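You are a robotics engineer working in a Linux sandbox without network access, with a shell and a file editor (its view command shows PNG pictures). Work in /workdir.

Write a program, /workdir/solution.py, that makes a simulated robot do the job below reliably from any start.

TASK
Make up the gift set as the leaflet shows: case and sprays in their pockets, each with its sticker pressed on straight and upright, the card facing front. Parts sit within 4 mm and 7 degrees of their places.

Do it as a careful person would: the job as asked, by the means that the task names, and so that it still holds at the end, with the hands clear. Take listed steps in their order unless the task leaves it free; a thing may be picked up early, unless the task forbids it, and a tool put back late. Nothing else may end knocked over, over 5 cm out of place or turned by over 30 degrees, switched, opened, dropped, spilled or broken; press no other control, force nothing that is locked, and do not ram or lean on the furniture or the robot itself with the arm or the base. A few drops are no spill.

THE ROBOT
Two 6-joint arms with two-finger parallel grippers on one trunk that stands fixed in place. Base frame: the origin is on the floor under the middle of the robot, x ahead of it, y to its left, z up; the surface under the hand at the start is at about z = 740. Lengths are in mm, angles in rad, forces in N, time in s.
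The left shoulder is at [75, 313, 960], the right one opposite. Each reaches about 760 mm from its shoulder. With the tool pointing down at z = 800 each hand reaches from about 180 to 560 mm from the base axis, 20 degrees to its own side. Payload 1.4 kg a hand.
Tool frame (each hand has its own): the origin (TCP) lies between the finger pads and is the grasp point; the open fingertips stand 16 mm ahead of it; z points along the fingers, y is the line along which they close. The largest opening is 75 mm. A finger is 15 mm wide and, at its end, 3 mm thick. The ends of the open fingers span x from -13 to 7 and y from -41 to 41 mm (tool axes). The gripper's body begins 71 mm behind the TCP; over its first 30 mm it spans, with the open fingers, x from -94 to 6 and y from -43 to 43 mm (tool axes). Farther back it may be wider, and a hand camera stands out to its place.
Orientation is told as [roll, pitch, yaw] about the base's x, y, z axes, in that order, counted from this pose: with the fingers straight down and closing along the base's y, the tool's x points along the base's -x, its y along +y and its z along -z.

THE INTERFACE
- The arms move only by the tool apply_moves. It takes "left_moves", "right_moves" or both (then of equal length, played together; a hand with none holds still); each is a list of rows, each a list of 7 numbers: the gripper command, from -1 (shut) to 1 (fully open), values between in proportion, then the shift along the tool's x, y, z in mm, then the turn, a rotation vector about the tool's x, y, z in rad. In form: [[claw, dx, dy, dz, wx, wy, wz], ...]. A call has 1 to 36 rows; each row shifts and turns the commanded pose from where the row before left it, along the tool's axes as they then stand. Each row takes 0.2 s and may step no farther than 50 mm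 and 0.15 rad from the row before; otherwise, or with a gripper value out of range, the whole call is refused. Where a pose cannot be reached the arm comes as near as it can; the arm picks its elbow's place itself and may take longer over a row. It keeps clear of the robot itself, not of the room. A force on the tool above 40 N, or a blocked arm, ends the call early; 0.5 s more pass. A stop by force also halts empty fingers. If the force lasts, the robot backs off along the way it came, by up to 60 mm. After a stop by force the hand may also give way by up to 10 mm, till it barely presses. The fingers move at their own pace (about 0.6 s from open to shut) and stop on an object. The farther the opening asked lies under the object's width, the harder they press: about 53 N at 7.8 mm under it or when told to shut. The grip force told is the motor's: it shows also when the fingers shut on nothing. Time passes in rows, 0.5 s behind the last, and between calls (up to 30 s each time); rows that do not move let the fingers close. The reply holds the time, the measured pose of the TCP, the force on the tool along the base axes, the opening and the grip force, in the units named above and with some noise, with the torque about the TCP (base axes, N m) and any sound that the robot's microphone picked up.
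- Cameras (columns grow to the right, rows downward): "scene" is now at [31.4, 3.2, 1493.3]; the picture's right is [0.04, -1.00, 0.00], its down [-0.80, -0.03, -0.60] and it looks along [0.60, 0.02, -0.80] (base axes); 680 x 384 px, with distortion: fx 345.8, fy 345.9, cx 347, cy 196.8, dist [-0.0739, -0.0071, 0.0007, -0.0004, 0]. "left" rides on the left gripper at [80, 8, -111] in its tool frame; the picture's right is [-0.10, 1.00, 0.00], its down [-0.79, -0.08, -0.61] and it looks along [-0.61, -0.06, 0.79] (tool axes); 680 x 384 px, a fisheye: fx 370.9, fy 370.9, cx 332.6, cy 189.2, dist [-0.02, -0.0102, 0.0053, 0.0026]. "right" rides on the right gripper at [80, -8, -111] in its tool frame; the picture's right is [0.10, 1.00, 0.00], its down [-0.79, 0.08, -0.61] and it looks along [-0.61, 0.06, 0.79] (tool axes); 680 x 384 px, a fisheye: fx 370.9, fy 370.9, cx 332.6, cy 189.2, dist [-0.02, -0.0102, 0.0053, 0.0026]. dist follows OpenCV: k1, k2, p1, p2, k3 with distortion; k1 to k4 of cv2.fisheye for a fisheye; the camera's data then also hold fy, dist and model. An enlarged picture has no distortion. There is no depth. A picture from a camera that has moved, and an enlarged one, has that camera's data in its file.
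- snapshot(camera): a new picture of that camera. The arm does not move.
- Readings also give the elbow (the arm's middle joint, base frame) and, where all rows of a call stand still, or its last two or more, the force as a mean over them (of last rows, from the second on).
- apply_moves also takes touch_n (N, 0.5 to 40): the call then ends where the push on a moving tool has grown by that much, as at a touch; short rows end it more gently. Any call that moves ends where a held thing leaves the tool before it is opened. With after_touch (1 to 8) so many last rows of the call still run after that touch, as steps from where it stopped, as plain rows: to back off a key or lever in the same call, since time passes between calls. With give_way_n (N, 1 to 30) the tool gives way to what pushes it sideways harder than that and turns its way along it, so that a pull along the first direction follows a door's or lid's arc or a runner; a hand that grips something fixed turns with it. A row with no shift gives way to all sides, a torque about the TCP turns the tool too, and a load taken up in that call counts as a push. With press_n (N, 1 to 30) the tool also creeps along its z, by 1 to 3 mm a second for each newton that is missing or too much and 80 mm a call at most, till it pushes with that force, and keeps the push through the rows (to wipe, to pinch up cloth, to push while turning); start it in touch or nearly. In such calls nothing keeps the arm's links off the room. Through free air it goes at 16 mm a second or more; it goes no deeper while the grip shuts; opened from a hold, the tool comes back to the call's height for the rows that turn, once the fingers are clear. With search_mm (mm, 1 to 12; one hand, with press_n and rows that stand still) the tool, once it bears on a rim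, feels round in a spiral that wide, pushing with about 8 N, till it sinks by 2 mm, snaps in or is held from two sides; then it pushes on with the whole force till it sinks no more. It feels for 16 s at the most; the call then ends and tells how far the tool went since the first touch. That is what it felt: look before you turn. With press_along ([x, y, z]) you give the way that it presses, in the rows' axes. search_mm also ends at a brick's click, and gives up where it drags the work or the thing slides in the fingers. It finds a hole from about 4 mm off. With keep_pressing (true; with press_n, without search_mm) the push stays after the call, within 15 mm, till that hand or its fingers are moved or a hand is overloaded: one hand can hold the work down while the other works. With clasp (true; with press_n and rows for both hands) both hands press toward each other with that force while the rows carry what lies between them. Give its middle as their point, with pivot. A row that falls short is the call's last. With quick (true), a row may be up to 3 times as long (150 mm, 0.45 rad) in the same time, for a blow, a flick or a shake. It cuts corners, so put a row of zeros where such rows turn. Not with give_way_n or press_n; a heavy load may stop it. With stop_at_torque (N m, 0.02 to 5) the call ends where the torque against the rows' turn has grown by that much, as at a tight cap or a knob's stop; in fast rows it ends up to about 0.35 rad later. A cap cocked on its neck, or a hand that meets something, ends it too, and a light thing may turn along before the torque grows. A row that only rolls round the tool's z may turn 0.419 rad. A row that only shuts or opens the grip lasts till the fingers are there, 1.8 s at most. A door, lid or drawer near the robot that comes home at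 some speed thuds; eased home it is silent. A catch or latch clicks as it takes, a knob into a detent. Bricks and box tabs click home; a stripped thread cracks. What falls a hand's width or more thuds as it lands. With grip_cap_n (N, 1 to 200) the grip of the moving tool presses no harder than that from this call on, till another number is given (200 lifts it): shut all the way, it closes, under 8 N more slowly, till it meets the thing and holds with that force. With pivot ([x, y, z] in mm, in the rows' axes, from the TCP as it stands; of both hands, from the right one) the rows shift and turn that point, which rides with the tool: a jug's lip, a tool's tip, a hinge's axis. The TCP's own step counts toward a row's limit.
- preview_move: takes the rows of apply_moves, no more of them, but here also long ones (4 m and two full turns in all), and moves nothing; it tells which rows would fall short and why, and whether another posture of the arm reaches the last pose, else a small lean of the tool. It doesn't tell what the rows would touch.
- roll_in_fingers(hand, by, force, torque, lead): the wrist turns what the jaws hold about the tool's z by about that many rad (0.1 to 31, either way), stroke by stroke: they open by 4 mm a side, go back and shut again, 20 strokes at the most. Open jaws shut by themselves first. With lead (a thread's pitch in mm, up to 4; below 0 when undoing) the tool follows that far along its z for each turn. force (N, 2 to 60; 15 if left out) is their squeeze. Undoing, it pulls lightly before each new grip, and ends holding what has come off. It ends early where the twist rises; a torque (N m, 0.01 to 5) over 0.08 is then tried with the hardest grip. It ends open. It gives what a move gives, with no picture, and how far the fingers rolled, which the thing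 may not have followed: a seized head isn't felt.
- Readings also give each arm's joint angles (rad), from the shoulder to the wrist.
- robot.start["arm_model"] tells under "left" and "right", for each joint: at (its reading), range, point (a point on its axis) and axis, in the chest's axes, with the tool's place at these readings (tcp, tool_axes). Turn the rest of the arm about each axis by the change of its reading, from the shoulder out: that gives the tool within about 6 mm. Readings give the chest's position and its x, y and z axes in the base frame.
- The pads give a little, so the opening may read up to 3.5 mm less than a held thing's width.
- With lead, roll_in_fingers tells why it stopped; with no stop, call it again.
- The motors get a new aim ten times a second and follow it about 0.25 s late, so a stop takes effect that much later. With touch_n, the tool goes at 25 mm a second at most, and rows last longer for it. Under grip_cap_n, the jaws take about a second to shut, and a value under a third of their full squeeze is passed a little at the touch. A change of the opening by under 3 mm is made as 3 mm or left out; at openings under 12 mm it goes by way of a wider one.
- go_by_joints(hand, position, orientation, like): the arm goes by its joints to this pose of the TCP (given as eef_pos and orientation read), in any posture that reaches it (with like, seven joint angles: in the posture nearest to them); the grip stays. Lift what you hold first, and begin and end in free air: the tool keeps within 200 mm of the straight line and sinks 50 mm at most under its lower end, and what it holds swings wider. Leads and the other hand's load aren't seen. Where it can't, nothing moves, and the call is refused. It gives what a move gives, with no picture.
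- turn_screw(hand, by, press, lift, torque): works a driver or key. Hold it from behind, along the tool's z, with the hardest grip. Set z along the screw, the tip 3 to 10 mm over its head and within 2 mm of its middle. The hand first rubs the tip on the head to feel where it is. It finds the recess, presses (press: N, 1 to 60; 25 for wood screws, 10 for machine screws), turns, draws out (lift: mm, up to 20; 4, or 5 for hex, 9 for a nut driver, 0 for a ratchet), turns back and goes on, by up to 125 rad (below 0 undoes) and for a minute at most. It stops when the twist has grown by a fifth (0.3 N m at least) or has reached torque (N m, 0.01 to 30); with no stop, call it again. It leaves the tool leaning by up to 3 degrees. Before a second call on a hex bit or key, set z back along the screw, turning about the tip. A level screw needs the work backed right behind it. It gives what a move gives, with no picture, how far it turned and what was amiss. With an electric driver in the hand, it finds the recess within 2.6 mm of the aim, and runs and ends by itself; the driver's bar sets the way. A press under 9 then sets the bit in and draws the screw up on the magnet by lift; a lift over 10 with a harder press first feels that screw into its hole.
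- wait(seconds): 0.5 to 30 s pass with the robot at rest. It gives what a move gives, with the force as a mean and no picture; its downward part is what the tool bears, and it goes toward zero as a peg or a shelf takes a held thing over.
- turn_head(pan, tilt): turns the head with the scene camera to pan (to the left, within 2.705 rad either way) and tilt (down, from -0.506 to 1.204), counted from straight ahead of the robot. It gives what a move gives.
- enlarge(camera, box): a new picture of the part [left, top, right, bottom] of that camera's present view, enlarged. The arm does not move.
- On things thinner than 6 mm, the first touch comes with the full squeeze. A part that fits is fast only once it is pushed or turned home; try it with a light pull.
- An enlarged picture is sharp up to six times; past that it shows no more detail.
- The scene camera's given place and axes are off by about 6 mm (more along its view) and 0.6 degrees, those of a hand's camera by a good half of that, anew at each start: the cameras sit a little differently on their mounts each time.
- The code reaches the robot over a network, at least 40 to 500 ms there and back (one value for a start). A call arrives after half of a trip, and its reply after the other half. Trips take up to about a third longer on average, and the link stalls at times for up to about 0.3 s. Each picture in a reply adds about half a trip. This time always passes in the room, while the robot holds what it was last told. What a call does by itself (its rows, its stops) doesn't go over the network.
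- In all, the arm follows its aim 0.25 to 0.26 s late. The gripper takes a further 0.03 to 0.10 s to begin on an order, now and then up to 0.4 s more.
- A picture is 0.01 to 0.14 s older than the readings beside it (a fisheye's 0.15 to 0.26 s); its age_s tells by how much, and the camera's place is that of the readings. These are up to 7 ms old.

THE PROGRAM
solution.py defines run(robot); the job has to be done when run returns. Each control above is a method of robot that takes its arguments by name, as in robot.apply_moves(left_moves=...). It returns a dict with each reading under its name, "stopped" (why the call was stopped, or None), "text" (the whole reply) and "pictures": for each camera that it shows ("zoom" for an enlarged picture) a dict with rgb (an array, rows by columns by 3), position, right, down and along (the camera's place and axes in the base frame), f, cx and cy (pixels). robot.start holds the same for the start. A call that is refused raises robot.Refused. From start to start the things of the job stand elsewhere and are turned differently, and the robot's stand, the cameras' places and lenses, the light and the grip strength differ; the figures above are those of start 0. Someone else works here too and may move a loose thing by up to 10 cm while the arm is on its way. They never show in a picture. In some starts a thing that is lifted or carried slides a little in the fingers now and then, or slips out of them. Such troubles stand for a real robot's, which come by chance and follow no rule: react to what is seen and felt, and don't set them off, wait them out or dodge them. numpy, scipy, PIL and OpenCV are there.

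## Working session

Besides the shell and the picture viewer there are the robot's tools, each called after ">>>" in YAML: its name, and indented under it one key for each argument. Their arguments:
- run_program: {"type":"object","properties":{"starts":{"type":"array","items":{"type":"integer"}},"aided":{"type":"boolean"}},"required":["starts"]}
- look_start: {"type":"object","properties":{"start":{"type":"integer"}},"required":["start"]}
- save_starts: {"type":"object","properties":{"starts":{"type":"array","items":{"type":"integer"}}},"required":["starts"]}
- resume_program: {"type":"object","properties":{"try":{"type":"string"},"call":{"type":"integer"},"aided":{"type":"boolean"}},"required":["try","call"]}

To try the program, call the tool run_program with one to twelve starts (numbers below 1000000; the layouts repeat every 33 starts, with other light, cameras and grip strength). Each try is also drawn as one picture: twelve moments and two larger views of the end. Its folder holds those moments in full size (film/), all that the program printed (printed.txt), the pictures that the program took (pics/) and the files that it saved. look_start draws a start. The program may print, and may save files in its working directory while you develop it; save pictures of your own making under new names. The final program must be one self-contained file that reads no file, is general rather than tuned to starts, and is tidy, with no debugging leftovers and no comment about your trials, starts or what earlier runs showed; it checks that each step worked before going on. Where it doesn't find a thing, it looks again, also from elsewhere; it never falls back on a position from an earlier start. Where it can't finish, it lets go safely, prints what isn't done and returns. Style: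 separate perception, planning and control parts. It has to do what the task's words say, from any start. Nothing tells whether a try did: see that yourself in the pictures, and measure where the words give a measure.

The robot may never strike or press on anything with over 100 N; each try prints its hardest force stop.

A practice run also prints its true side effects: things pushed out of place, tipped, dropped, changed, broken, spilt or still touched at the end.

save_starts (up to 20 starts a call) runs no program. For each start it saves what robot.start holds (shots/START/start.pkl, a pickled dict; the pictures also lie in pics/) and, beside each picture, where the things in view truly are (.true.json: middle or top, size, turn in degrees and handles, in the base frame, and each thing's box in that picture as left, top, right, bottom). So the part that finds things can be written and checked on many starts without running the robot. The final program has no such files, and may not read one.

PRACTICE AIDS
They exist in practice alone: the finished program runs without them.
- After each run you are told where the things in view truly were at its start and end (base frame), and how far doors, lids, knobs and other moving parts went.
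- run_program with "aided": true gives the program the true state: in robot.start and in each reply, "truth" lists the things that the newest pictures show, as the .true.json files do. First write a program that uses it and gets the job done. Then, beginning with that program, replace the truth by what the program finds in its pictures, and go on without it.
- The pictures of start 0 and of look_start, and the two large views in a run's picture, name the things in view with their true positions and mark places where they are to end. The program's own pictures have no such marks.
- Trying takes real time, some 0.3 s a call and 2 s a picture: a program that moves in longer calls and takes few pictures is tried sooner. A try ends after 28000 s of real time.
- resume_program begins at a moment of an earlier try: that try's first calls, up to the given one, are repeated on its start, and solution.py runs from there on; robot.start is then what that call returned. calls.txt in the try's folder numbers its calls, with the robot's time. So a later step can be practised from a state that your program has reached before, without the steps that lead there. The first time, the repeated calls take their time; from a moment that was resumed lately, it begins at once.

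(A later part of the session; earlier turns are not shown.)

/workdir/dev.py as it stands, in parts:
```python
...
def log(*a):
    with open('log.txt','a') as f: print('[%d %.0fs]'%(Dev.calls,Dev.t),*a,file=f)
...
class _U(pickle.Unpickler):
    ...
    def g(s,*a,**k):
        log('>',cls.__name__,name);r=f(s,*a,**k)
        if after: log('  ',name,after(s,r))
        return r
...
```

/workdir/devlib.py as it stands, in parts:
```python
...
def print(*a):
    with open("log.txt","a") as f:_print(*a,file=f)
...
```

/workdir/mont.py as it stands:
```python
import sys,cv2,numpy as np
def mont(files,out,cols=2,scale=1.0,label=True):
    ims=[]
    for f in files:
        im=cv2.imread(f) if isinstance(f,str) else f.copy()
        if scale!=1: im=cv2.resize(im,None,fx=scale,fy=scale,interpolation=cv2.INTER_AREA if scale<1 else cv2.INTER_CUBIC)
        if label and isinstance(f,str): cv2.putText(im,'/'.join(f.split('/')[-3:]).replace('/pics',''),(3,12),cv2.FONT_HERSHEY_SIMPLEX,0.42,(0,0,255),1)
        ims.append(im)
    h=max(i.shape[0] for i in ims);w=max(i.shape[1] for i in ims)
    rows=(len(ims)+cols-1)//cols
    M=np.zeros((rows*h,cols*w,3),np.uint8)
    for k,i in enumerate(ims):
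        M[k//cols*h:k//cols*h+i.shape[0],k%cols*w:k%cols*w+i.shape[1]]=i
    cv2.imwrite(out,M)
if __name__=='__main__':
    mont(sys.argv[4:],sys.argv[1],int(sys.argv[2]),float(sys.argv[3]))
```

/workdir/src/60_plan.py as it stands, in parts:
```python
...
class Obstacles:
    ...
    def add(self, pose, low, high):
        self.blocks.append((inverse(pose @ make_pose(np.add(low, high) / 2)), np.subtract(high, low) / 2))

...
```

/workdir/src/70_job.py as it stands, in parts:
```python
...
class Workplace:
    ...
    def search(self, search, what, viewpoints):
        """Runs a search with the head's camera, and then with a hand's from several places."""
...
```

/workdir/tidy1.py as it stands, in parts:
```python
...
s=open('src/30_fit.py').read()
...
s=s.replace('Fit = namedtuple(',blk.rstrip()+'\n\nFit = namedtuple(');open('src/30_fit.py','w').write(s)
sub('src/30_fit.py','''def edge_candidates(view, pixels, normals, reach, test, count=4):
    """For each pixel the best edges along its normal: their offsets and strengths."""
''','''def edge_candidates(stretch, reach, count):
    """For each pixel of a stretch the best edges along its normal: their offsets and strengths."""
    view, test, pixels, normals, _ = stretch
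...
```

```bash
cd /workdir; grep -n "def card_is_in_slot" -A22 src/45_scene*; grep -n "def slot" -A6 src/45_scene*;  grep -n "def strain" -A22 src/60_plan*; cat exp_card.py; cat dev.py | head -120
```

```text
260:    def card_is_in_slot(self, view):
261-        fit = fit_outline([view], CARD_PIECES, self.slot(), freedom_of((1, 1, 4), (1.5, 3, 0.5)), floor=BOX_Z + 1)
262-        off = difference(fit.pose, self.slot())
263-        return trusted(fit, 0.8) and off[2] < 3.5 and bool(np.all(np.abs(off) < [4, 4, 6, *rad([3, 7, 3])]))
45:    def slot(self):
46-        """The pose of the card in its slot."""
47-        return self.box @ make_pose([SLOT_X, 0, -SLOT_DEPTH])
48-
49-    def is_seated(self, part):
50-        """Whether a part was in its pocket, the right way round, when it was last seen."""
51-        if part.name not in self.places:
88:def strain(arm, poses):
89-    """A cost for being stretched or near a joint's stop at the worst of some poses."""
90-    worst = 0.0
91-    for pose in poses:
92-        joints = arm.calibration.reach(pose)
93-        if joints is None or arm.chain.leeway(joints) < 0.05:
94-            return np.inf
95-        worst = max(worst, 3 * ramp(joints[2], 1.0, 0.4) ** 2 + 2 * ramp(arm.chain.leeway(joints), 0.2, 0.05))
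96-    return worst
97-
98-
99-def plan_route(arm, goal, obstacles, load=np.empty((0, 3))):
100-    """Poses through which the arm can swing to a goal, with its hand and load clear of things."""
101-    points = np.vstack([hand_points(5 * round(arm.gap / 5)), load])
102-    begin = arm.pose
103-    room = min(14.0, obstacles.clearance(points, [begin, goal]) - 2)
104-    routes = [[]]
105-    for rise in (20, 45, 80, 130):
106-        for back in (0, -rise):
107-            above = [shifted(pose, [back, 0, rise]) for pose in (begin, goal)]
108-            routes += [above[:1], above[1:], above]
109-    routes += [[*route, rest_pose(arm)] for route in ([], [shifted(begin, [0, 0, 45])])]
110-    for route in routes:
def run(robot):
    robot=Spy(robot);W=Workplace(robot);W.prepare();S=CardStep(W);checkpoint('card',W)
    carry_out(S);log('END',tcard(S))
# ---- dev hooks (not part of the final program)
import pickle,os,time,sys
np.set_printoptions(precision=2,suppress=True,linewidth=200)
class Dev: n=0;calls=0;t=0;robot=None;tag=''
def log(*a):
    with open('log.txt','a') as f: print('[%d %.0fs]'%(Dev.calls,Dev.t),*a,file=f)
def fmt(T): return '%s rpy%s'%(T[:3,3].round(1),np.degrees(Rotation.from_matrix(T[:3,:3]).as_euler('xyz')).round(1))
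def tw(e): return '%s %sdeg'%(e[:3].round(1),np.degrees(e[3:]).round(1))
class Spy:
    def __init__(s,r): s._r=r;s.start=r.start;s.Refused=r.Refused;Dev.robot=s;s.truth={}
    def __getattr__(s,k):
        def f(**kw):
            Dev.calls+=1;r=getattr(s._r,k)(**kw);Dev.t=r.get('time_s',Dev.t);s.last=r
            for t in r.get('truth') or []: s.truth[t['name']]=t
            if r.get('stopped'): log('STOPPED',k,r['stopped'])
            extra=[l for l in r['text'].split('\n') if not l.startswith(('left_','right_','chest','head pan','time_s')) and 'joints allow' not in l and 'times; it has' not in l and l!='taken']
            if extra: log('TEXT',extra)
            return r
        return f
_vi=View.__init__
def _view_init(s,p,pose,gains=None):
    _vi(s,p,pose,gains);Dev.n+=1;s.n=Dev.n
    cv2.imwrite('v%03d.png'%Dev.n,np.asarray(p['rgb'])[...,::-1])
    
    pickle.dump(dict(f=p['f'],cx=p['cx'],cy=p['cy'],pose=pose,gains=gains,truth=dict(Dev.robot.truth)),open('v%03d.pkl'%Dev.n,'wb'))
View.__init__=_view_init
_fo=fit_outline
def fit_outline(views,pieces,pose,freedom,spacing=2.0,floor=-np.inf):
    F=_fo(views,pieces,pose,freedom,spacing,floor);Dev.k=getattr(Dev,'k',0)+1
    if sys._getframe(2).f_code.co_name=='<genexpr>': Dev.k-=1;return F
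    log(' fit',Dev.k,sys._getframe(1).f_code.co_name,'v',[v.n for v in views],'sup %.2f seen %.2f'%(F.support,F.seen),'d',tw(difference(F.pose,pose)),'->',fmt(F.pose))
    pickle.dump(dict(views=[(v.n,v.pose,v.hidden) for v in views],pieces=[(p.corners,getattr(p.test,'__name__',''),p.solid) for p in pieces],pose=pose,freedom=freedom,spacing=spacing,floor=floor,fit=tuple(F)),open('f%03d.pkl'%Dev.k,'wb'))
    return F
class _P(pickle.Pickler):
    def persistent_id(s,o):
        for i,t in enumerate(PARTS+STICKERS):
            if o is t: return 'T:%d'%i
        return 'robot' if isinstance(o,Spy) else ('G:'+o.__name__ if (isinstance(o,type) or callable(o)) and getattr(o,'__name__',None) in globals() and globals()[o.__name__] is o and getattr(o,'__module__','')==__name__ else None)
class _U(pickle.Unpickler):
    def persistent_load(s,i): return Dev.robot if i=='robot' else (PARTS+STICKERS)[int(i[2:])] if i[0]=='T' else globals()[i[2:]]
def checkpoint(name,obj):
    _P(open('cp_%s.pkl'%name,'wb')).dump((Dev.calls,obj));log('CHECKPOINT',name,'call',Dev.calls)
def restore(run,name):
    Dev.calls,obj=_U(open('/workdir/runs/%s/cp_%s.pkl'%(run,name),'rb')).load();return obj
_move=Arm.move
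def _move2(s,pose,speed=12.0,extra=0.0,by_way_of=()):
    p0=s.pose;r=_move(s,pose,speed,extra,by_way_of);by=sys._getframe(1).f_code.co_name
    with open('moves.txt','a') as f: print(Dev.calls,s.side[0],by,'to',pose[:3,3].round(1),'len %.1f'%norm(pose[:3,3]-p0[:3,3]),'err',tw(difference(s.pose,pose)),'F',s.force,'gap',s.gap,file=f)
    return r
Arm.move=_move2

_ti=Trouble.__init__
def _t_init(s,*a): _ti(s,*a);sys._getframe(1).f_code.co_name!='do' and log('TROUBLE',*a)
Trouble.__init__=_t_init
def tpose(name):
    t=[v for k,v in Dev.robot.truth.items() if name in k]
    if not t: return np.eye(4),0
    t=t[0];return flat_pose(t['centre'],rad(t['yaw']+90))@make_pose([0,7.5*('spray' in t['name']),0]),t['tilt']
def vs(W,name,pose):
    """believed pose against truth, both in the box frame"""
    if not Dev.robot.truth: return ''
    B=tpose('gift box')[0] if any('gift box' in k for k in Dev.robot.truth) else make_pose([500,265+tpose('navy')[0][1,3],760])
    T,tilt=tpose(name);T=inverse(shifted(B,[0,0,12]))@T;P=inverse(W.scene.box)@pose
    return 'TRUE %s yaw %.0f tilt %s | believed %s'%(T[:3,3].round(1),np.degrees(yaw_of(T)),tilt,fmt(P))
def trace(cls,name,after=None):
    f=getattr(cls,name)
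    def g(s,*a,**k):
        log('>',cls.__name__,name);r=f(s,*a,**k)
        if after: log('  ',name,after(s,r))
        return r
    setattr(cls,name,g)
_key=lambda s:s.part.name.split()[0]+(' mask' if s.part is CASE else ' pocket')
trace(PartStep,'refit',lambda s,r:vs(s,_key(s),s.place))
trace(PartStep,'look_at_load',lambda s,r:vs(s,_key(s),s.arm.pose@s.held)+' held '+fmt(s.held))
trace(PartStep,'approach',lambda s,r:fmt(r.grasp)+' goal '+fmt(r.goal))
for n in('put','let_go','recover'): trace(PartStep,n)
def vsk(s,pose): return vs(s,s.sticker.name,pose)+' part '+vs(s,s.sticker.part.name.split()[0]+(' mask' if s.sticker.part is CASE else ' pocket'),s.scene.places[s.sticker.part.name]).split('|')[0]
trace(StickerStep,'fit',lambda s,r:vsk(s,r)+' goal '+fmt(inverse(s.scene.box)@s.goal))
_fls=Scene.fit_laid_sticker
def _fls2(s,st,views):
    r=_fls(s,st,views);T,tilt=tpose(st.name);P=tpose(st.part.name.split()[0]+(' mask' if st.part is CASE else ' pocket'))[0]
    log('   LAID',st.name,'off',r is not None and tw(r),'TRUE off',(inverse(P)@T)[:3,3].round(1)-[st.middle,0,st.part.size[2]/2],'yaw %.0f tilt'%np.degrees(yaw_of(inverse(P)@T)),tilt);return r
Scene.fit_laid_sticker=_fls2
for n in('plan','peel','bring','line_up','release','press'): trace(StickerStep,n)
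_play=Arm.play
def _play2(s,path,extra=0.0):
    j0=s.joints;_play(s,path,extra);e=difference(s.read_pose,s.chain.pose(path[-1]))
    if norm(e[:3])>20 or norm(e[3:])>.06:
        log('SHORT',s.side,tw(e),'from',j0,'to',path[-1],'got',s.joints,'rows',len(path))
Arm.play=_play2
_send=Arm.send
def _send2(s,commands,**o):
    _send(s,commands,**o);r=Dev.robot.last
    with open('stiff.pkl','ab') as f: pickle.dump((s.side,s.command,s.joints,r[s.side+'_ft_force'],r[s.side+'_ft_torque'],sys._getframe(3).f_code.co_name),f)
Arm.send=_send2

def tcard(s):
    t=[v for k,v in Dev.robot.truth.items() if 'card' in k]
    return 'CARD true %s yaw %s tilt %s'%(t[0]['centre'],t[0]['yaw']+90,t[0]['tilt']) if t else ''
def bcard(s,P): 
    off=s.scene.box[:3,3]-[500,round((s.scene.box[1,3]-8)/50)*50+5,772]
    return ' bel %s %s'%((transform(P,Z*61)-off).round(1),fmt(P).split('rpy')[1])
trace(CardStep,'look_at_load',lambda s,r:tcard(s)+bcard(s,s.arm.pose@s.held)+' slant %d el %.2f'%(s.slant,s.arm.joints[2])+' tip in card '+str(transform(inverse(s.held),Z*TIP).round(1)))
for n in('approach','draw_out','take_up','change_grip','insert','lift','let_go'): trace(CardStep,n)
_cr=Scene.card_foot
def _cr2(s,v): r=_cr(s,v);log('RAISED',r,tcard(s));return r
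Scene.card_foot=_cr2
_pc=plan_tilt
def plan_tilt(a,c,r):
    p=_pc(a,c,r);log('PLAN tilt',p);return p
_dab=StickerStep.dab
def _dab2(s,arm,tool,point):
    r=_dab(s,arm,tool,point)
    with open('dabs.txt','a') as f: print(Dev.calls,s.sticker.name[:4],arm.side[0],r,tw(difference(arm.pose,shifted(tool,point))),'F',arm.force,'j',arm.joints,file=f)
    return r
StickerStep.dab=_dab2
_note=Arm.note
def _note2(s,r): _note(s,r);s.force=np.array(r[s.side+'_ft_force'])
Arm.note=_note2
```

```bash
cd /workdir; grep -n -E "StickerStep|LAID|   fit TRUE" runs/076_start3402/log.txt | cut -c1-230 | sed -n 1,48p; for r in 069 070 076; do for d in runs/${r}_*; do grep LAID $d/log.txt | tail -3 | awk -v d=$d '{print d, $0}' ; done; done | sed 's/\[[0-9]* [0-9]*s\]//' | python3 -c "
import sys,re,numpy as np
R={}
for l in sys.stdin:
    m=re.search(r'LAID (\w+) sticker off \[(.*?)\].*TRUE off \[(.*?)\]',l)
    if m: R.setdefault(m[1],[]).append([*map(float,m[2].split()[:2]),*map(float,m[3].split()[:2])])
for k,v in R.items():
    v=np.array(v);print(k,len(v),'mean',v.mean(0).round(2),'sd',v.std(0).round(2),'max',np.sort(np.hypot(v[:,2],v[:,3]))[-5:].round(1),np.sort(np.hypot(v[:,0],v[:,1]))[-5:].round(1))
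"
```

```text
103:[137 215s] > StickerStep plan
106:[140 215s] > StickerStep peel
110:[151 238s] > StickerStep bring
113:[156 252s] > StickerStep fit
115:[158 252s]    fit TRUE [-26.  81.  56.] yaw 1 tilt 21 | believed [-26.8  80.8  55.8] rpy[-1.6 20.   0.6] part TRUE [-13.   82.5   5. ] yaw 0 tilt 0  goal [-33.6  82.1  21.9] rpy[0.  0.  0.5]
116:[158 252s] > StickerStep line_up
117:[159 255s] > StickerStep fit
119:[161 255s]    fit TRUE [-31.  82.  41.] yaw 0 tilt 21 | believed [-31.7  81.8  41.2] rpy[ 0.4 20.1  0.5] part TRUE [-13.   82.5   5. ] yaw 0 tilt 0  goal [-33.6  82.1  21.9] rpy[0.  0.  0.5]
120:[162 258s] > StickerStep fit
122:[164 258s]    fit TRUE [-32.  82.  33.] yaw 0 tilt 21 | believed [-31.7  81.7  32.8] rpy[-0.5 20.3  0.2] part TRUE [-13.   82.5   5. ] yaw 0 tilt 0  goal [-33.6  82.1  21.9] rpy[0.  0.  0.5]
123:[165 260s] > StickerStep fit
125:[167 260s]    fit TRUE [-33.  81.  27.] yaw 0 tilt 7 | believed [-32.6  81.3  25.2] rpy[-0.1  8.8  0.3] part TRUE [-13.   82.5   5. ] yaw 0 tilt 0  goal [-33.6  82.1  21.9] rpy[0.  0.  0.5]
126:[171 265s] > StickerStep fit
128:[173 265s]    fit TRUE [-33.  82.  27.] yaw 0 tilt 6 | believed [-33.1  81.8  24.8] rpy[-0.   7.3  0.7] part TRUE [-13.   82.5   5. ] yaw 0 tilt 1  goal [-33.6  82.1  21.9] rpy[0.  0.  0.5]
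129:[173 265s] > StickerStep release
130:[179 284s] > StickerStep press
135:[202 345s]    LAID green sticker off [-0.7 -0.3  0. ] [ 0.  -0.   0.3]deg TRUE off [-1.  -0.5  0. ] yaw 1 tilt 0
138:[203 345s] > StickerStep plan
141:[206 345s] > StickerStep peel
145:[216 373s] > StickerStep bring
148:[221 385s] > StickerStep fit
150:[223 385s]    fit TRUE [-7. -4. 48.] yaw 2 tilt 25 | believed [-6.9 -4.  49.1] rpy[-1.  24.2  1.3] part TRUE [-11.  -1.   2.] yaw 0 tilt 0  goal [-11.7  -1.   13.1] rpy[0. 0. 0.]
151:[223 385s] > StickerStep line_up
152:[224 388s] > StickerStep fit
154:[226 388s]    fit TRUE [-9.  0. 35.] yaw 0 tilt 20 | believed [-8.9 -0.3 35.8] rpy[-0.5 19.1  0.3] part TRUE [-11.  -1.   2.] yaw 0 tilt 0  goal [-11.7  -1.   13.1] rpy[0. 0. 0.]
155:[227 391s] > StickerStep fit
157:[229 391s]    fit TRUE [-9.  1. 28.] yaw 0 tilt 21 | believed [-9.   0.6 28.2] rpy[ 0.1 20.5  0.2] part TRUE [-11.  -1.   2.] yaw 0 tilt 0  goal [-11.7  -1.   13.1] rpy[0. 0. 0.]
158:[231 395s] > StickerStep fit
160:[233 395s]    fit TRUE [-11.  -2.  20.] yaw 0 tilt 9 | believed [-10.9  -2.1  17.2] rpy[0.  7.4 0. ] part TRUE [-11.   1.   2.] yaw 0 tilt 1  goal [-11.7  -1.   13.1] rpy[0. 0. 0.]
161:[234 398s] > StickerStep fit
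163:[236 398s]    fit TRUE [-11.  -2.  20.] yaw -1 tilt 14 | believed [-10.5  -1.9  18.9] rpy[-0.  11.  -0.3] part TRUE [-11.   1.   2.] yaw 0 tilt 0  goal [-11.7  -1.   13.1] rpy[0. 0. 0.]
164:[236 398s] > StickerStep release
165:[242 415s] > StickerStep press
170:[282 552s]    LAID navy sticker off [-1.1 -2.8  0. ] [ 0.  -0.  -0.5]deg TRUE off [-1. -3.  0.] yaw -1 tilt 0
173:[283 552s] > StickerStep plan
176:[286 552s] > StickerStep peel
180:[298 579s] > StickerStep bring
183:[303 591s] > StickerStep fit
185:[305 591s]    fit TRUE [-29. -82.  59.] yaw 0 tilt 20 | believed [-28.7 -81.3  59.8] rpy[-0.3 20.8  0. ] part TRUE [-12.  -82.5   5. ] yaw 0 tilt 0  goal [-32.3 -82.7  22. ] rpy[0.  0.  0.5]
186:[305 591s] > StickerStep line_up
187:[306 594s] > StickerStep fit
189:[308 594s]    fit TRUE [-32. -84.  40.] yaw 1 tilt 20 | believed [-31.8 -83.4  40.2] rpy[-0.8 20.3  0.2] part TRUE [-12.  -82.5   5. ] yaw 0 tilt 0  goal [-32.3 -82.7  22. ] rpy[0.  0.  0.5]
190:[309 596s] > StickerStep fit
192:[311 596s]    fit TRUE [-31. -80.  33.] yaw 1 tilt 19 | believed [-29.8 -80.2  32.6] rpy[ 0.2 20.2  0.6] part TRUE [-12.  -82.5   5. ] yaw 0 tilt 0  goal [-32.3 -82.7  22. ] rpy[0.  0.  0.5]
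193:[313 601s] > StickerStep fit
195:[315 601s]    fit TRUE [-33. -84.  26.] yaw 1 tilt 4 | believed [-32.2 -83.5  24.3] rpy[-0.9  6.9  0.3] part TRUE [-11.1 -81.5   5. ] yaw 1 tilt 0  goal [-32.3 -82.7  22. ] rpy[0.  0.  0.5]
196:[315 601s] > StickerStep release
197:[323 620s] > StickerStep press
green 36 mean [-0.87 -0.04 -0.47 -0.39] sd [0.5  1.14 0.6  1.17] max [1.8 2.5 2.5 2.5 2.7] [2.  2.  2.2 2.2 3.2]
navy 36 mean [-0.38 -0.08 -0.53 -0.06] sd [0.55 1.08 0.64 1.15] max [2.2 2.2 2.2 3.2 3.6] [1.7 1.9 1.9 2.6 2.9]
orange 36 mean [-0.87 -0.1  -0.33 -0.14] sd [0.67 1.03 0.7  0.98] max [1.8 1.8 2.1 2.5 2.7] [2.1 2.1 2.3 2.3 3.1]
```

```bash
cd /workdir; cat > t37.py <<'E'
import re,glob,numpy as np
rows=[]
num=lambda s:np.array(list(map(float,s.split())))
for d in sorted(glob.glob('runs/069_*')+glob.glob('runs/070_*')+glob.glob('runs/076_*')):
    fits=[];seen=set()
    for l in open(d+'/log.txt'):
        if 'StickerStep plan' in l: fits=[]
        m=re.search(r'fit TRUE \[(.*?)\].*believed \[(.*?)\].*part TRUE \[(.*?)\].*goal \[(.*?)\]',l)
        if m: fits.append([num(g) for g in m.groups()])
        m=re.search(r'LAID (\w+) sticker off \[(.*?)\].*TRUE off \[(.*?)\]',l)
        if m and m[1] not in seen and fits:
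            seen.add(m[1]);t,b,p,g=fits[-1];p0=fits[0][2]
            rows.append((d[5:],m[1],len(fits)-3,g[1]-p0[1],p[1]-p0[1],b[1]-g[1],t[1]-b[1],num(m[3])[1]-(t[1]-p[1]),num(m[3])[1],num(m[2])[1]))
A=np.array([r[2:] for r in rows]);print('n goal-part, partmoved, resid, viserr, after, true, seen');print(A.mean(0).round(2),A.std(0).round(2))
for r in rows:
    if abs(r[-2])>=2: print(r[0],r[1],np.round(r[2:],1))
E
python3 t37.py; grep -n "def confirm_seated" -B2 -A22 src/45_scene*; grep -n "def fit_part" -A25 src/45_scene*; grep -n "def accept" -A16 src/45_scene*;  grep -n "def sticker_place" -A26 src/45_scene*
```

```text
n goal-part, partmoved, resid, viserr, after, true, seen
[ 1.54 -0.09  0.03 -0.15  0.09 -0.02 -0.19 -0.07] [0.76 0.43 0.74 0.58 0.48 0.62 1.13 1.07]
069_start40 navy [ 1.  -0.3  0.   0.7 -0.4  2.   2.   1.6]
070_start44 navy [ 1.  -0.5  1.   0.1  0.4 -1.  -2.  -1.4]
070_start45 navy [ 1.   0.1  1.  -0.2 -0.9  0.  -2.  -1.5]
076_start3402 navy [ 2.   0.   2.  -0.9 -0.1  0.  -3.  -2.8]
076_start3470 orange [ 3.   0.6  1.  -1.3  0.2 -1.  -2.5 -2.1]
076_start3505 green [ 2.  -0.7  0.  -0.7 -0.1 -1.  -2.5 -1.5]
076_start3574 navy [ 3.  -0.3  1.  -1.1 -0.6  0.  -3.  -2.5]
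076_start3610 navy [ 1.  -0.1  0.   0.9  0.2  1.   2.   1.1]
076_start3644 navy [ 2.   0.2  1.  -0.8 -0.4  0.  -2.  -1.7]
132-        return fit_outline(views, part.pieces, pose, freedom_of((shift, shift, 2), (1, 1.5, turn)))
133-
134:    def confirm_seated(self, part):
135-        """Looks with the head's camera whether a part sits in its pocket, and where exactly."""
136-        pocket = self.pocket(part)
137-        view = self.head.look(self.outline(part, pocket), 20)
138-        fit = fit_outline([view], part.pieces, pocket, freedom_of((2, 1.5, 0.3), (0.5, 0.3, 1.5)), floor=BOX_Z + 1)
139-        return self.accept(part, fit) and self.is_seated(part)
140-
141-    def orient_case(self, view):
142-        """Tells the case's ends apart in a view of its right side. The dark seam under its lid is
143-        broken by the latch in the middle of that side, and by two hinges on the other."""
144-        def seam(places):
145-            wall = lattice(places, [-CASE.size[1] / 2], np.arange(-1, 9, 0.25))[:, 0]
146-            shades = brightness(view.colours(view.project(transform(self.places[CASE.name], wall))))
147-            return np.median((np.minimum(shades[:, :-12], shades[:, 12:]) - shades[:, 6:-6]).max(1))
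148-
149-        if seam([-4, -2, 0, 2, 4]) > 0.12 + 1.5 * seam([-32, -28, -24, 24, 28, 32]):
150-            self.places[CASE.name] = self.places[CASE.name] @ flat_pose([0, 0, 0], np.pi)
151-
152-    def guess_part(self, part, view):
153-        """Poses to try for a part, from its colour in a picture."""
154-        lift, z = part.size[2] / 2, MAT_Z
155-        for _ in range(2):
156-            if part is CASE:
128:    def fit_part(self, part, views, pose, shift=5.0, turn=5.0):
129-        """Fits a lying part. On the box it may lie at any height and askew."""
130-        if self.over_box(pose):
131-            return fit_outline(views, part.pieces, pose, freedom_of((shift, shift, 4), (2, 4, turn)), floor=BOX_Z + 1)
132-        return fit_outline(views, part.pieces, pose, freedom_of((shift, shift, 2), (1, 1.5, turn)))
133-
134-    def confirm_seated(self, part):
135-        """Looks with the head's camera whether a part sits in its pocket, and where exactly."""
136-        pocket = self.pocket(part)
137-        view = self.head.look(self.outline(part, pocket), 20)
138-        fit = fit_outline([view], part.pieces, pocket, freedom_of((2, 1.5, 0.3), (0.5, 0.3, 1.5)), floor=BOX_Z + 1)
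139-        return self.accept(part, fit) and self.is_seated(part)
140-
141-    def orient_case(self, view):
142-        """Tells the case's ends apart in a view of its right side. The dark seam under its lid is
143-        broken by the latch in the middle of that side, and by two hinges on the other."""
144-        def seam(places):
145-            wall = lattice(places, [-CASE.size[1] / 2], np.arange(-1, 9, 0.25))[:, 0]
146-            shades = brightness(view.colours(view.project(transform(self.places[CASE.name], wall))))
147-            return np.median((np.minimum(shades[:, :-12], shades[:, 12:]) - shades[:, 6:-6]).max(1))
148-
149-        if seam([-4, -2, 0, 2, 4]) > 0.12 + 1.5 * seam([-32, -28, -24, 24, 28, 32]):
150-            self.places[CASE.name] = self.places[CASE.name] @ flat_pose([0, 0, 0], np.pi)
151-
152-    def guess_part(self, part, view):
153-        """Poses to try for a part, from its colour in a picture."""
185:    def accept(self, thing, fit):
186-        """Notes a thing's fitted pose if it can be trusted. Returns whether it can."""
187-        if trusted(fit):
188-            self.places[thing.name] = fit.pose
189-        return trusted(fit)
190-
191-    def search_sticker(self, sticker, camera, area=WORK_AREA):
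192-        """Searches an area for a sticker on the peel block. Returns whether it was found."""
193-        inner = np.array(sticker.size) - 4
194-        guess, contrast = best_match(camera.look(area, 0), sticker.colour, LINER_Z, inner, inner + 24, [-15, 0, 15])
195-        if contrast < 0.2:
196-            return False
197-        view = camera.look(transform(guess, sticker.pieces[0].corners), 25)
198-        fit = fit_outline([view], sticker.pieces, guess, freedom_of((4, 4, 0.3), (0.2, 0.2, 8)), 1.0)
199-        return self.accept(sticker, fit)
200-
201-    def sticker_place(self, sticker):
201:    def sticker_place(self, sticker):
202-        """The pose of a sticker that is on its part."""
203-        part = self.places[sticker.part.name]
204-        return upright(part) @ make_pose([sticker.middle, 0, sticker.part.size[2] / 2])
205-
206-    def fit_laid_sticker(self, sticker, views):
207-        """By how much a sticker on its part is off its place, or None if it is not seen there."""
208-        place = self.sticker_place(sticker)
209-        for spread in (1.0, 3.0):
210-            freedom = freedom_of((3 * spread, 3 * spread, 0.5), (0.5, 1, 4 * spread))
211-            fit = fit_outline(views, sticker.pieces, place, freedom, 1.0)
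212-            if trusted(fit, 0.5):
213-                return difference(fit.pose, place) * [1, 1, 0, 0, 0, 1]
214-        return None
215-
216-    def fit_standing_card(self, view, pose, freedom):
217-        view.hide(transform(upright(pose), cuboid((-14, -95, -4), (14, 95, 20))))
218-        return fit_outline([view], CARD_PIECES, pose, freedom)
219-
220-    def search_card(self, camera, area=WORK_AREA):
221-        """Searches an area for the card in its stand. Returns whether it was found."""
222-        wide = camera.look(area + [0, 0, 50], 0)
223-        for part in PARTS:
224-            if part.name in self.places:
225-                wide.hide(self.outline(part))
226-        border_z = BAR_FLOOR_Z + CARD_HEIGHT - 6
227-        guess, contrast = best_match(wide, yellow, border_z, (8, 150), (36, 190), np.arange(-20, 21, 4))
```

```bash
cd /workdir; sed -n 60,200p src/20_models*; cat refit.py; sed -n 158,164p runs/076_start3402/log.txt | cut -c1-200; cat src/62_plan_sticker*; sed -n 1,200p src/30_fit*
```

```text
# refit.py: re-runs saved fits with the present source
import sys,glob,pickle,re
import numpy as np
for f in sorted(glob.glob('/workdir/src/*.py')): exec(open(f).read())
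np.set_printoptions(precision=1,suppress=True,linewidth=200)
def rundir(r): return sorted(glob.glob(f'/workdir/runs/{r}*'))[0]
def lview(run,n,pose=None,hid=None):
    d=pickle.load(open(f'{run}/v{n:03d}.pkl','rb'));d['rgb']=cv2.imread(f'{run}/v{n:03d}.png')[...,::-1]
    v=View(d,d['pose'] if pose is None else pose,d['gains']);v.raw=np.ascontiguousarray(d['rgb'][...,::-1]);v.truth=d['truth'];v.n=n;v.hidden=hid or [];return v
def lfit(run,k):
    d=pickle.load(open(f'{run}/f{k:03d}.pkl','rb'));d['V']=[lview(run,*v) for v in d['views']];return d
def fits(run,pat):
    return [int(m.group(1)) for m in (re.search(r' fit (\d+) (%s) '%pat,l) for l in open(run+'/log.txt')) if m]
def tp(v,name):
    t=[x for k,x in v.truth.items() if name in k]
    if not t: return None
    t=t[0];return flat_pose(t['centre'],rad(t['yaw']+90))@make_pose([0,7.5*('spray' in t['name']),0])
def tw(e): return '%s %s'%(e[:3].round(1),np.degrees(e[3:]).round(1))
from mont import mont
def hitsim(v,pieces,pose,sp=2.,floor=-np.inf):
    im=v.raw.copy()
    for pc,(P,N) in zip(pieces,outline_samples(v,pieces,pose,sp)):
        s=v.shows(v.project(P))&(P[:,2]>floor)
        if not s.any(): continue
        P,N=P[s],N[s];N=N*v.grain(P);U=v.project(P);o,st=edge_candidates(v,U,N,4,pc.test,3)
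        for u,n,oo,ss in zip(U,N,o,st):
            h=(ss*np.exp(-.5*oo**2)).max()
            cv2.circle(im,tuple(int(x) for x in u*8),14,(0,255,0) if h>.25 else (0,0,255) if ss.max()<.25 else (255,0,255),-1,cv2.LINE_AA,3)
    return im
class _U(pickle.Unpickler):
    def persistent_load(s,i): return None if i=='robot' else (PARTS+STICKERS)[int(i[2:])] if i[0]=='T' else globals()[i[2:]]
    def find_class(s,m,n): return globals()[n] if n in globals() and not m.startswith(('numpy','scipy','builtins','copyreg')) else super().find_class(m,n)
def cp(r,name): return _U(open(rundir(r)+'/cp_%s.pkl'%name,'rb')).load()[1]
[231 395s] > StickerStep fit
[233 395s]  fit 78 fit v [100, 101] sup 0.84 seen 0.87 d [ 0.2 -1.1 -2.8] [ 0.  -3.6 -0. ]deg -> [490.5   9.  789.2] rpy[0.  7.4 0.1]
[233 395s]    fit TRUE [-11.  -2.  20.] yaw 0 tilt 9 | believed [-10.9  -2.1  17.2] rpy[0.  7.4 0. ] part TRUE [-11.   1.   2.] yaw 0 tilt 1  goal [-11.7  -1.   13.1] rpy[0. 0. 0.]
[234 398s] > StickerStep fit
[236 398s]  fit 79 fit v [102, 103] sup 0.76 seen 0.88 d [ 0.5 -0.9 -1.1] [-0.  -0.  -0.4]deg -> [490.9   9.3 790.9] rpy[-0.  11.  -0.3]
[236 398s]    fit TRUE [-11.  -2.  20.] yaw -1 tilt 14 | believed [-10.5  -1.9  18.9] rpy[-0.  11.  -0.3] part TRUE [-11.   1.   2.] yaw 0 tilt 0  goal [-11.7  -1.   13.1] rpy[0. 0. 0.]
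[236 398s] > StickerStep release
# ---------------------------------------------------------------------------
# Planning: how to peel a sticker, lay it and press it on
# ---------------------------------------------------------------------------

PINCH_PITCH, LAYING_PITCH, LAID_SLOPE = rad(25), rad(20), rad(11)
BITE = 11.0
PRESSING_FORCE = 9.0


def tip_pose(position, axes):
    """The tool's pose with its fingertips at a position."""
    return make_pose(position, axes) @ make_pose([0, 0, -TIP])


def pinch_pose(position, pitch=PINCH_PITCH):
    """The tool reaching forward and a little down, with one finger above the other."""
    return tip_pose(position, axes_from(rotation(Y * pitch) @ X, -Z))


def peeling_path(sticker):
    """Tool poses in the sticker's frame that lift it off its liner, from the pinch on."""
    start, free = X * (BITE - sticker.size[0] / 2), sticker.size[0] - BITE
    return [pinch_pose(start + free * np.array([ahead, 0, up]))
            for ahead, up in [(0, 0), (0.03, 0.12), (0.09, 0.3), (0.2, 0.52), (0.37, 0.8), (0.54, 1.15), (0.54, 1.6)]]


def offered_pose(sticker, height, slope=LAYING_PITCH):
    """A sticker's pose in the frame of its place when it slopes down to its far end, which is at a height."""
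    end = X * sticker.size[0] / 2
    return make_pose(end + Z * height, rotation(Y * slope)) @ make_pose(-end)


def laying_pose(sticker, held):
    """The tool's pose in the frame of a sticker's place when the far end rests there and the sticker sags."""
    tool = offered_pose(sticker, 0) @ inverse(held)
    tip = transform(inverse(held), Z * TIP)
    return shifted(tool, transform(offered_pose(sticker, 0, LAID_SLOPE), tip) - transform(tool, Z * TIP))


def pinning_spot(sticker):
    """Where to pin a sticker down while its near end is still held."""
    return X * (sticker.size[0] / 2 - 6)


def pressing_spots(sticker):
    """Points all over a sticker, from its far end to its near end."""
    length, width = sticker.size
    lanes = [-3.5, 3.5] if width < 30 else [-14, 0, 14]
    places = np.linspace(length / 2 - 3, 3 - length / 2, int(length * len(lanes) / 7))
    return np.array([[x, lanes[i % len(lanes)], 0] for i, x in enumerate(places)])


def plan_press(arm, points, obstacles):
    """The most upright way for the shut fingers to press on some points.
    Returns its lean and the tool's pose when they touch the origin."""
    tips = np.vstack([finger_sections(0, side)[0] for side in (-1, 1)])
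    body = hand_points(0)[hand_points(0)[:, 2] < -10]
    for lean in (0, 10, 20, 27, 34, 41):
        for yaw, roll in [(90, 0), (75, 0), (75, 20), (90, 25), (50, 20), (25, 0)]:
            axes = hand_pose(np.zeros(3), -yaw * arm.sign, lean)[:3, :3] @ rotation(Z * rad(roll) * arm.sign)
            corners = tips @ axes.T
            tool = make_pose(-corners[corners[:, 2] < corners[:, 2].min() + 0.5].mean(0), axes)
            poses = [shifted(tool, point) for point in points]
            if strain(arm, poses + [shifted(poses[0], Z * 25)]) < 0.8 and obstacles.clearance(body, poses) > 8:
                return lean, tool
    return np.inf, None
# ---------------------------------------------------------------------------
# Perception: pictures, and fitting a known outline to them
# ---------------------------------------------------------------------------

class View:
    """An enlarged (undistorted) picture with the pose of its camera."""

    def __init__(self, picture, pose, gains=None):
        self.rgb = cv2.GaussianBlur(np.asarray(picture["rgb"], np.float32), (0, 0), 0.7)
        if gains is not None:
            self.rgb *= np.float32(gains)
        self.f = float(picture["f"])
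        self.centre = np.array([picture["cx"], picture["cy"]], float)
        self.pose = pose
        self.hidden = []

    @property
    def eye(self):
        return self.pose[:3, 3]

    def project(self, points):
        local = (np.asarray(points, float) - self.eye) @ self.pose[:3, :3]
        return local[..., :2] / np.maximum(local[..., 2:], 1.0) * self.f + self.centre

    def grain(self, points):
        """The pixels that a step of the search for edges takes: one, or more where things are near."""
        return max(1.0, 0.28 * self.f / norm(points.mean(0) - self.eye))

    def colours(self, pixels):
        pixels = np.asarray(pixels, np.float32)
        grid = pixels if pixels.ndim == 3 else pixels[None]
        found = cv2.remap(self.rgb, grid, None, cv2.INTER_LINEAR, borderMode=cv2.BORDER_REPLICATE)
        return found.reshape(pixels.shape[:-1] + (3,))

    def shows(self, pixels, margin=2):
        """Which pixels lie in the picture and outside all that is known to be in the way."""
        size = np.array(self.rgb.shape[1::-1])
        seen = np.all((pixels >= margin) & (pixels < size - margin), -1)
        for outline in self.hidden:
            seen &= ~within(outline, pixels, 2.0)
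        return seen

    def hide(self, points):
        """Marks the convex body with these corners as being in the way."""
        pixels = self.project(points)
        self.hidden.append(pixels[hull_order(pixels)])


def hull_order(pixels):
    return cv2.convexHull(pixels.astype(np.float32), returnPoints=False).ravel()


def outward_normals(polygon):
    along = np.roll(polygon, -1, 0) - polygon
    return np.column_stack([along[:, 1], -along[:, 0]]) / (norm(along, axis=1)[:, None] + 1e-9)


def within(polygon, pixels, margin):
    """Which pixels lie in a convex polygon that is widened by a margin."""
    normals = outward_normals(polygon)
    return np.all(pixels @ normals.T - np.sum(polygon * normals, 1) < margin, -1)


Piece = namedtuple("Piece", "corners test solid", defaults=(False,))
Piece.__doc__ = """A convex part of a thing, with a test of the colours on both sides of its outline.
A solid piece hides the outlines of the other pieces."""

Stretch = namedtuple("Stretch", "view test pixels normals jacobian")
Stretch.__doc__ = """What a view shows of one piece's outline, with how it moves as the thing does."""

Fit = namedtuple("Fit", "pose support seen covariance")
Fit.__doc__ = """A fitted pose, the share of the seen outline that lies on edges, and the share seen."""


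def outline_samples(view, pieces, pose, spacing):
    """Points on each piece's outline as seen from the view, with their normals in the picture."""
    shapes = []
    for piece in pieces:
        corners = transform(pose, piece.corners)
        pixels = view.project(corners)
        order = hull_order(pixels)
        shapes.append((corners[order], pixels[order]))
    samples = []
    for index, (corners, polygon) in enumerate(shapes):
        sides = np.roll(corners, -1, 0) - corners
        lengths = norm(sides, axis=1) + 1e-9
        ends = np.cumsum(lengths)
        places = np.arange(spacing / 2, ends[-1], spacing)
        side = np.searchsorted(ends, places)
        points = corners[side] + sides[side] * (1 - (ends[side] - places) / lengths[side])[:, None]
        pixels = view.project(points)
        free = np.ones(len(points), bool)
        for other, piece in enumerate(pieces):
            if piece.solid and other != index:
                free &= ~within(shapes[other][1], pixels, 1.0)
        samples.append((points[free], outward_normals(polygon)[side][free]))
    return samples


def edge_candidates(stretch, reach, count):
    """For each pixel of a stretch the best edges along its normal: their offsets and strengths."""
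    view, test, pixels, normals, _ = stretch
    steps = np.arange(-reach - 2, reach + 3, dtype=float)
    lines = pixels[:, None] + steps[None, :, None] * normals[:, None]
    colours = view.colours(lines)
    slope = norm(colours[:, 2:] - colours[:, :-2], axis=2)
    before, here, after = slope[:, :-2], slope[:, 1:-1], slope[:, 2:]
    contrast = here / (colours[:, 2:-2].sum(2) + 60.0)
    strength = contrast ** 2 / (contrast ** 2 + 0.02 ** 2) * test(colours[:, :-4], colours[:, 4:])
    strength *= (here >= before) & (here > after) & view.shows(lines[:, 2:-2])
    offsets = steps[2:-2] + 0.5 * (before - after) / np.minimum(before - 2 * here + after, -1e-6)
    best = np.argsort(-strength, axis=1)[:, :count]
    return np.take_along_axis(offsets, best, 1).clip(-2 * reach, 2 * reach), np.take_along_axis(strength, best, 1)


def pixel_jacobian(view, points, normals, origin):
    """How far each point moves along its normal, in pixels, for a twist about the origin."""
    axes = view.pose[:3, :3]
    local = (points - view.eye) @ axes
    depth = np.maximum(local[:, 2:], 1.0)
    pull = np.column_stack([normals, -np.sum(normals * local[:, :2] / depth, 1)]) * view.f / depth @ axes.T
    return np.hstack([pull, np.cross(points - origin, pull)])


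def match_edges(jacobian, offsets, strengths, state, starts, widths):
    """Slides an outline onto edge candidates from several starts, and keeps the best result.

    `state` is the present deviation from the expected pose in standard deviations;
    the starts and the result are steps from there."""
    steps = starts.copy()
    weight = min(1.0, 60.0 / len(offsets))
    for width in widths:
        misses = offsets[None] - (steps @ jacobian.T)[:, :, None]
        likeness = strengths[None] * np.exp(-0.5 * (misses / width) ** 2)
        shares = likeness / (likeness.sum(2, keepdims=True) + 0.15)
        scale = weight / (0.6 * width) ** 2
        information = np.einsum("hn,ni,nj->hij", shares.sum(2) * scale, jacobian, jacobian, optimize=True)
        information += np.eye(len(state))
        pull = ((shares * offsets[None]).sum(2) * scale) @ jacobian - state
        steps = np.linalg.solve(information, pull[..., None])[..., 0]
    misses = offsets[None] - (steps @ jacobian.T)[:, :, None]
    hits = (strengths[None] * np.exp(-0.5 * (misses / widths[-1]) ** 2)).max(2)
    best = np.argmax(2.0 * weight * hits.sum(1) - 0.5 * ((steps + state) ** 2).sum(1))
    return steps[best], hits[best], information[best]


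def seen_stretches(views, pieces, pose, spacing, floor):
    """The stretches of a thing's outline that the views show, and their share of the whole."""
    stretches, total = [], 0
    for view in views:
        for piece, (points, normals) in zip(pieces, outline_samples(view, pieces, pose, spacing)):
            seen = view.shows(view.project(points)) & (points[:, 2] > floor)
            total += len(points)
            if seen.any():
                points, normals = points[seen], normals[seen]
                grain = view.grain(points)
                jacobian = pixel_jacobian(view, points, normals, pose[:3, 3]) / grain
                stretches.append(Stretch(view, piece.test, view.project(points), normals * grain, jacobian))
    return stretches, sum(len(stretch.pixels) for stretch in stretches) / max(total, 1)


def fit_outline(views, pieces, pose, freedom, spacing=2.0, floor=-np.inf):
    """Fits a thing's pose to pictures. The rows of `freedom` are the twists, one
    standard deviation each, by which it may differ from the expected pose.
    What lies below the height `floor` is taken as hidden."""
    freedom = np.asarray(freedom, float)
    expected, state = pose, np.zeros(len(freedom))
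    random = np.random.default_rng(0)
    for stage, (limit, tries) in enumerate([(150, 48), (14, 12), (5, 1), (4, 1)]):
        stretches, seen = seen_stretches(views, pieces, pose, spacing, floor)
        if sum(len(stretch.pixels) for stretch in stretches) < 12:
            return Fit(expected, 0.0, 0.0, freedom.T @ freedom)
        jacobian = np.vstack([stretch.jacobian for stretch in stretches]) @ freedom.T
        spread = np.percentile(norm(jacobian, axis=1), 80)
        reach = int(np.clip(3 * spread, 4, limit))
        candidates = [edge_candidates(stretch, reach, 6 if reach > 20 else 3) for stretch in stretches]
        offsets, strengths = (np.vstack(part) for part in zip(*candidates))
        starts = random.normal(size=(tries, len(state))) * min(1.2, reach / (2.5 * spread))
        starts[0] = 0
        widths = np.geomspace(max(reach / 5, 1.2), 1.0 if stage else max(1.2, reach / 30), 8)
        step, hits, information = match_edges(jacobian, offsets, strengths, state, starts, widths)
        state = state + step
        pose = displaced(expected, state @ freedom)
    covariance = freedom.T @ np.linalg.solve(information, freedom)
    return Fit(pose, float(np.mean(hits > 0.25)), seen, covariance)


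def freedom_of(shift, turn, axes=np.eye(3)):
    """Standard deviations along three axes (mm) and about them (degrees), as twists."""
    return np.diag([*shift, *rad(turn)]) @ np.kron(np.eye(2), axes.T)


def trusted(fit, least_support=0.55):
    return fit.support >= least_support and fit.seen >= 0.25
```

```bash
cd /workdir; python3 mont.py /tmp/m.png 2 0.8 runs/076_start3402/v102.png runs/076_start3402/v103.png $(ls runs/076_start3470/v1*.png | head -0); grep -n "fit v" runs/076_start3470/log.txt | cut -c1-60 | tail -3; grep -n -A14 "^CASE\|^def spray\|^STICKERS" src/35_things* | head -70
```

```text
188:[336 604s]  fit 93 fit v [119, 120] sup 0.75 seen 0.76 d
191:[341 608s]  fit 94 fit v [121, 122] sup 0.91 seen 0.76 d
194:[347 613s]  fit 95 fit v [123, 124] sup 0.84 seen 0.78 d
92:def spray_pieces(colour):
93-    """A spray's clear bottle, its coloured collar and its cap."""
94-    body = np.vstack([slab(33.8, 33.8, 8.6, [(-50.2, 1.3), (-49.8, 0.4), (-49, 0), (8.1, 0)]),
95-                      slab(22.8, 22.8, 11.4, [(15.9, 0)])])
96-    cap = slab(21, 21, 10.5, [(28.8, 0), (49.7, 0), (51, 1.3)])
97-    return [Piece(along_x(body), clear_plastic, True), Piece(rod(24.1, 15, 28.8), edge_of(colour), True),
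98-            Piece(along_x(cap), tinted_plastic(colour), True)]
99-
100-
101-def sticker_pieces(length, width, test):
102-    """The printed field inside a sticker's white border."""
103-    return [Piece(at_height(rounded_rectangle(length - 2.4, width - 2.4, 3), 0), test)]
104-
105-
106-BOX_PIECES = [Piece(at_height(rounded_rectangle(154, 232), 0), box_rim),
--
108:CASE_PIECES = [Piece(slab(112.2, 56, 8.2, [(-11.7, 2.2), (-9.5, 0), (10.4, 0), (11.7, 1.2)]), edge_of(yellow))]
109-CARD_PIECES = [Piece(cuboid((-0.5, -CARD_WIDTH / 2, 0), (0.5, CARD_WIDTH / 2, CARD_HEIGHT)), edge_of(yellow))]
110-
111-Part = namedtuple("Part", "name colour pieces size balance pocket depth extras")
112-Part.__doc__ = """A part with its size, the x of its centre of weight, the y and depth of its pocket
113-and the corners of what sticks out of it. Its frame has the origin in its middle and x along it."""
114-
115-Sticker = namedtuple("Sticker", "name colour pieces size part middle")
116-Sticker.__doc__ = """A sticker, the part it goes on and the x of its middle there."""
117-
118-KEY_RING = [((14, -33, -3), (38, -10, 3))]
119:CASE = Part("yellow case", yellow, CASE_PIECES, (112.0, 56.0, 22.0), 0.0, 0.0, 9.0, [])
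120-BLUE_SPRAY = Part("blue spray", blue, spray_pieces(blue), (102.0, 34.0, 34.0), -15.0, -82.0, 12.0, KEY_RING)
121-PINK_SPRAY = Part("pink spray", pink, spray_pieces(pink), (102.0, 34.0, 34.0), -15.0, 82.0, 12.0, KEY_RING)
122-PARTS = [CASE, BLUE_SPRAY, PINK_SPRAY]
123:STICKERS = [Sticker("green sticker", green, sticker_pieces(46, 24, edge_of(green)), (46.0, 24.0), PINK_SPRAY, -21.0),
124-            Sticker("navy sticker", navy, sticker_pieces(72, 42, darker_than_white), (72.0, 42.0), CASE, 0.0),
125-            Sticker("orange sticker", orange, sticker_pieces(46, 24, edge_of(orange)), (46.0, 24.0), BLUE_SPRAY, -21.0)]
126-
127-
128-def part_blocks(part):
129-    """The room that a part takes, as pairs of opposite corners."""
130-    half = np.array(part.size) / 2
131-    return [(-half, half), *part.extras]
```

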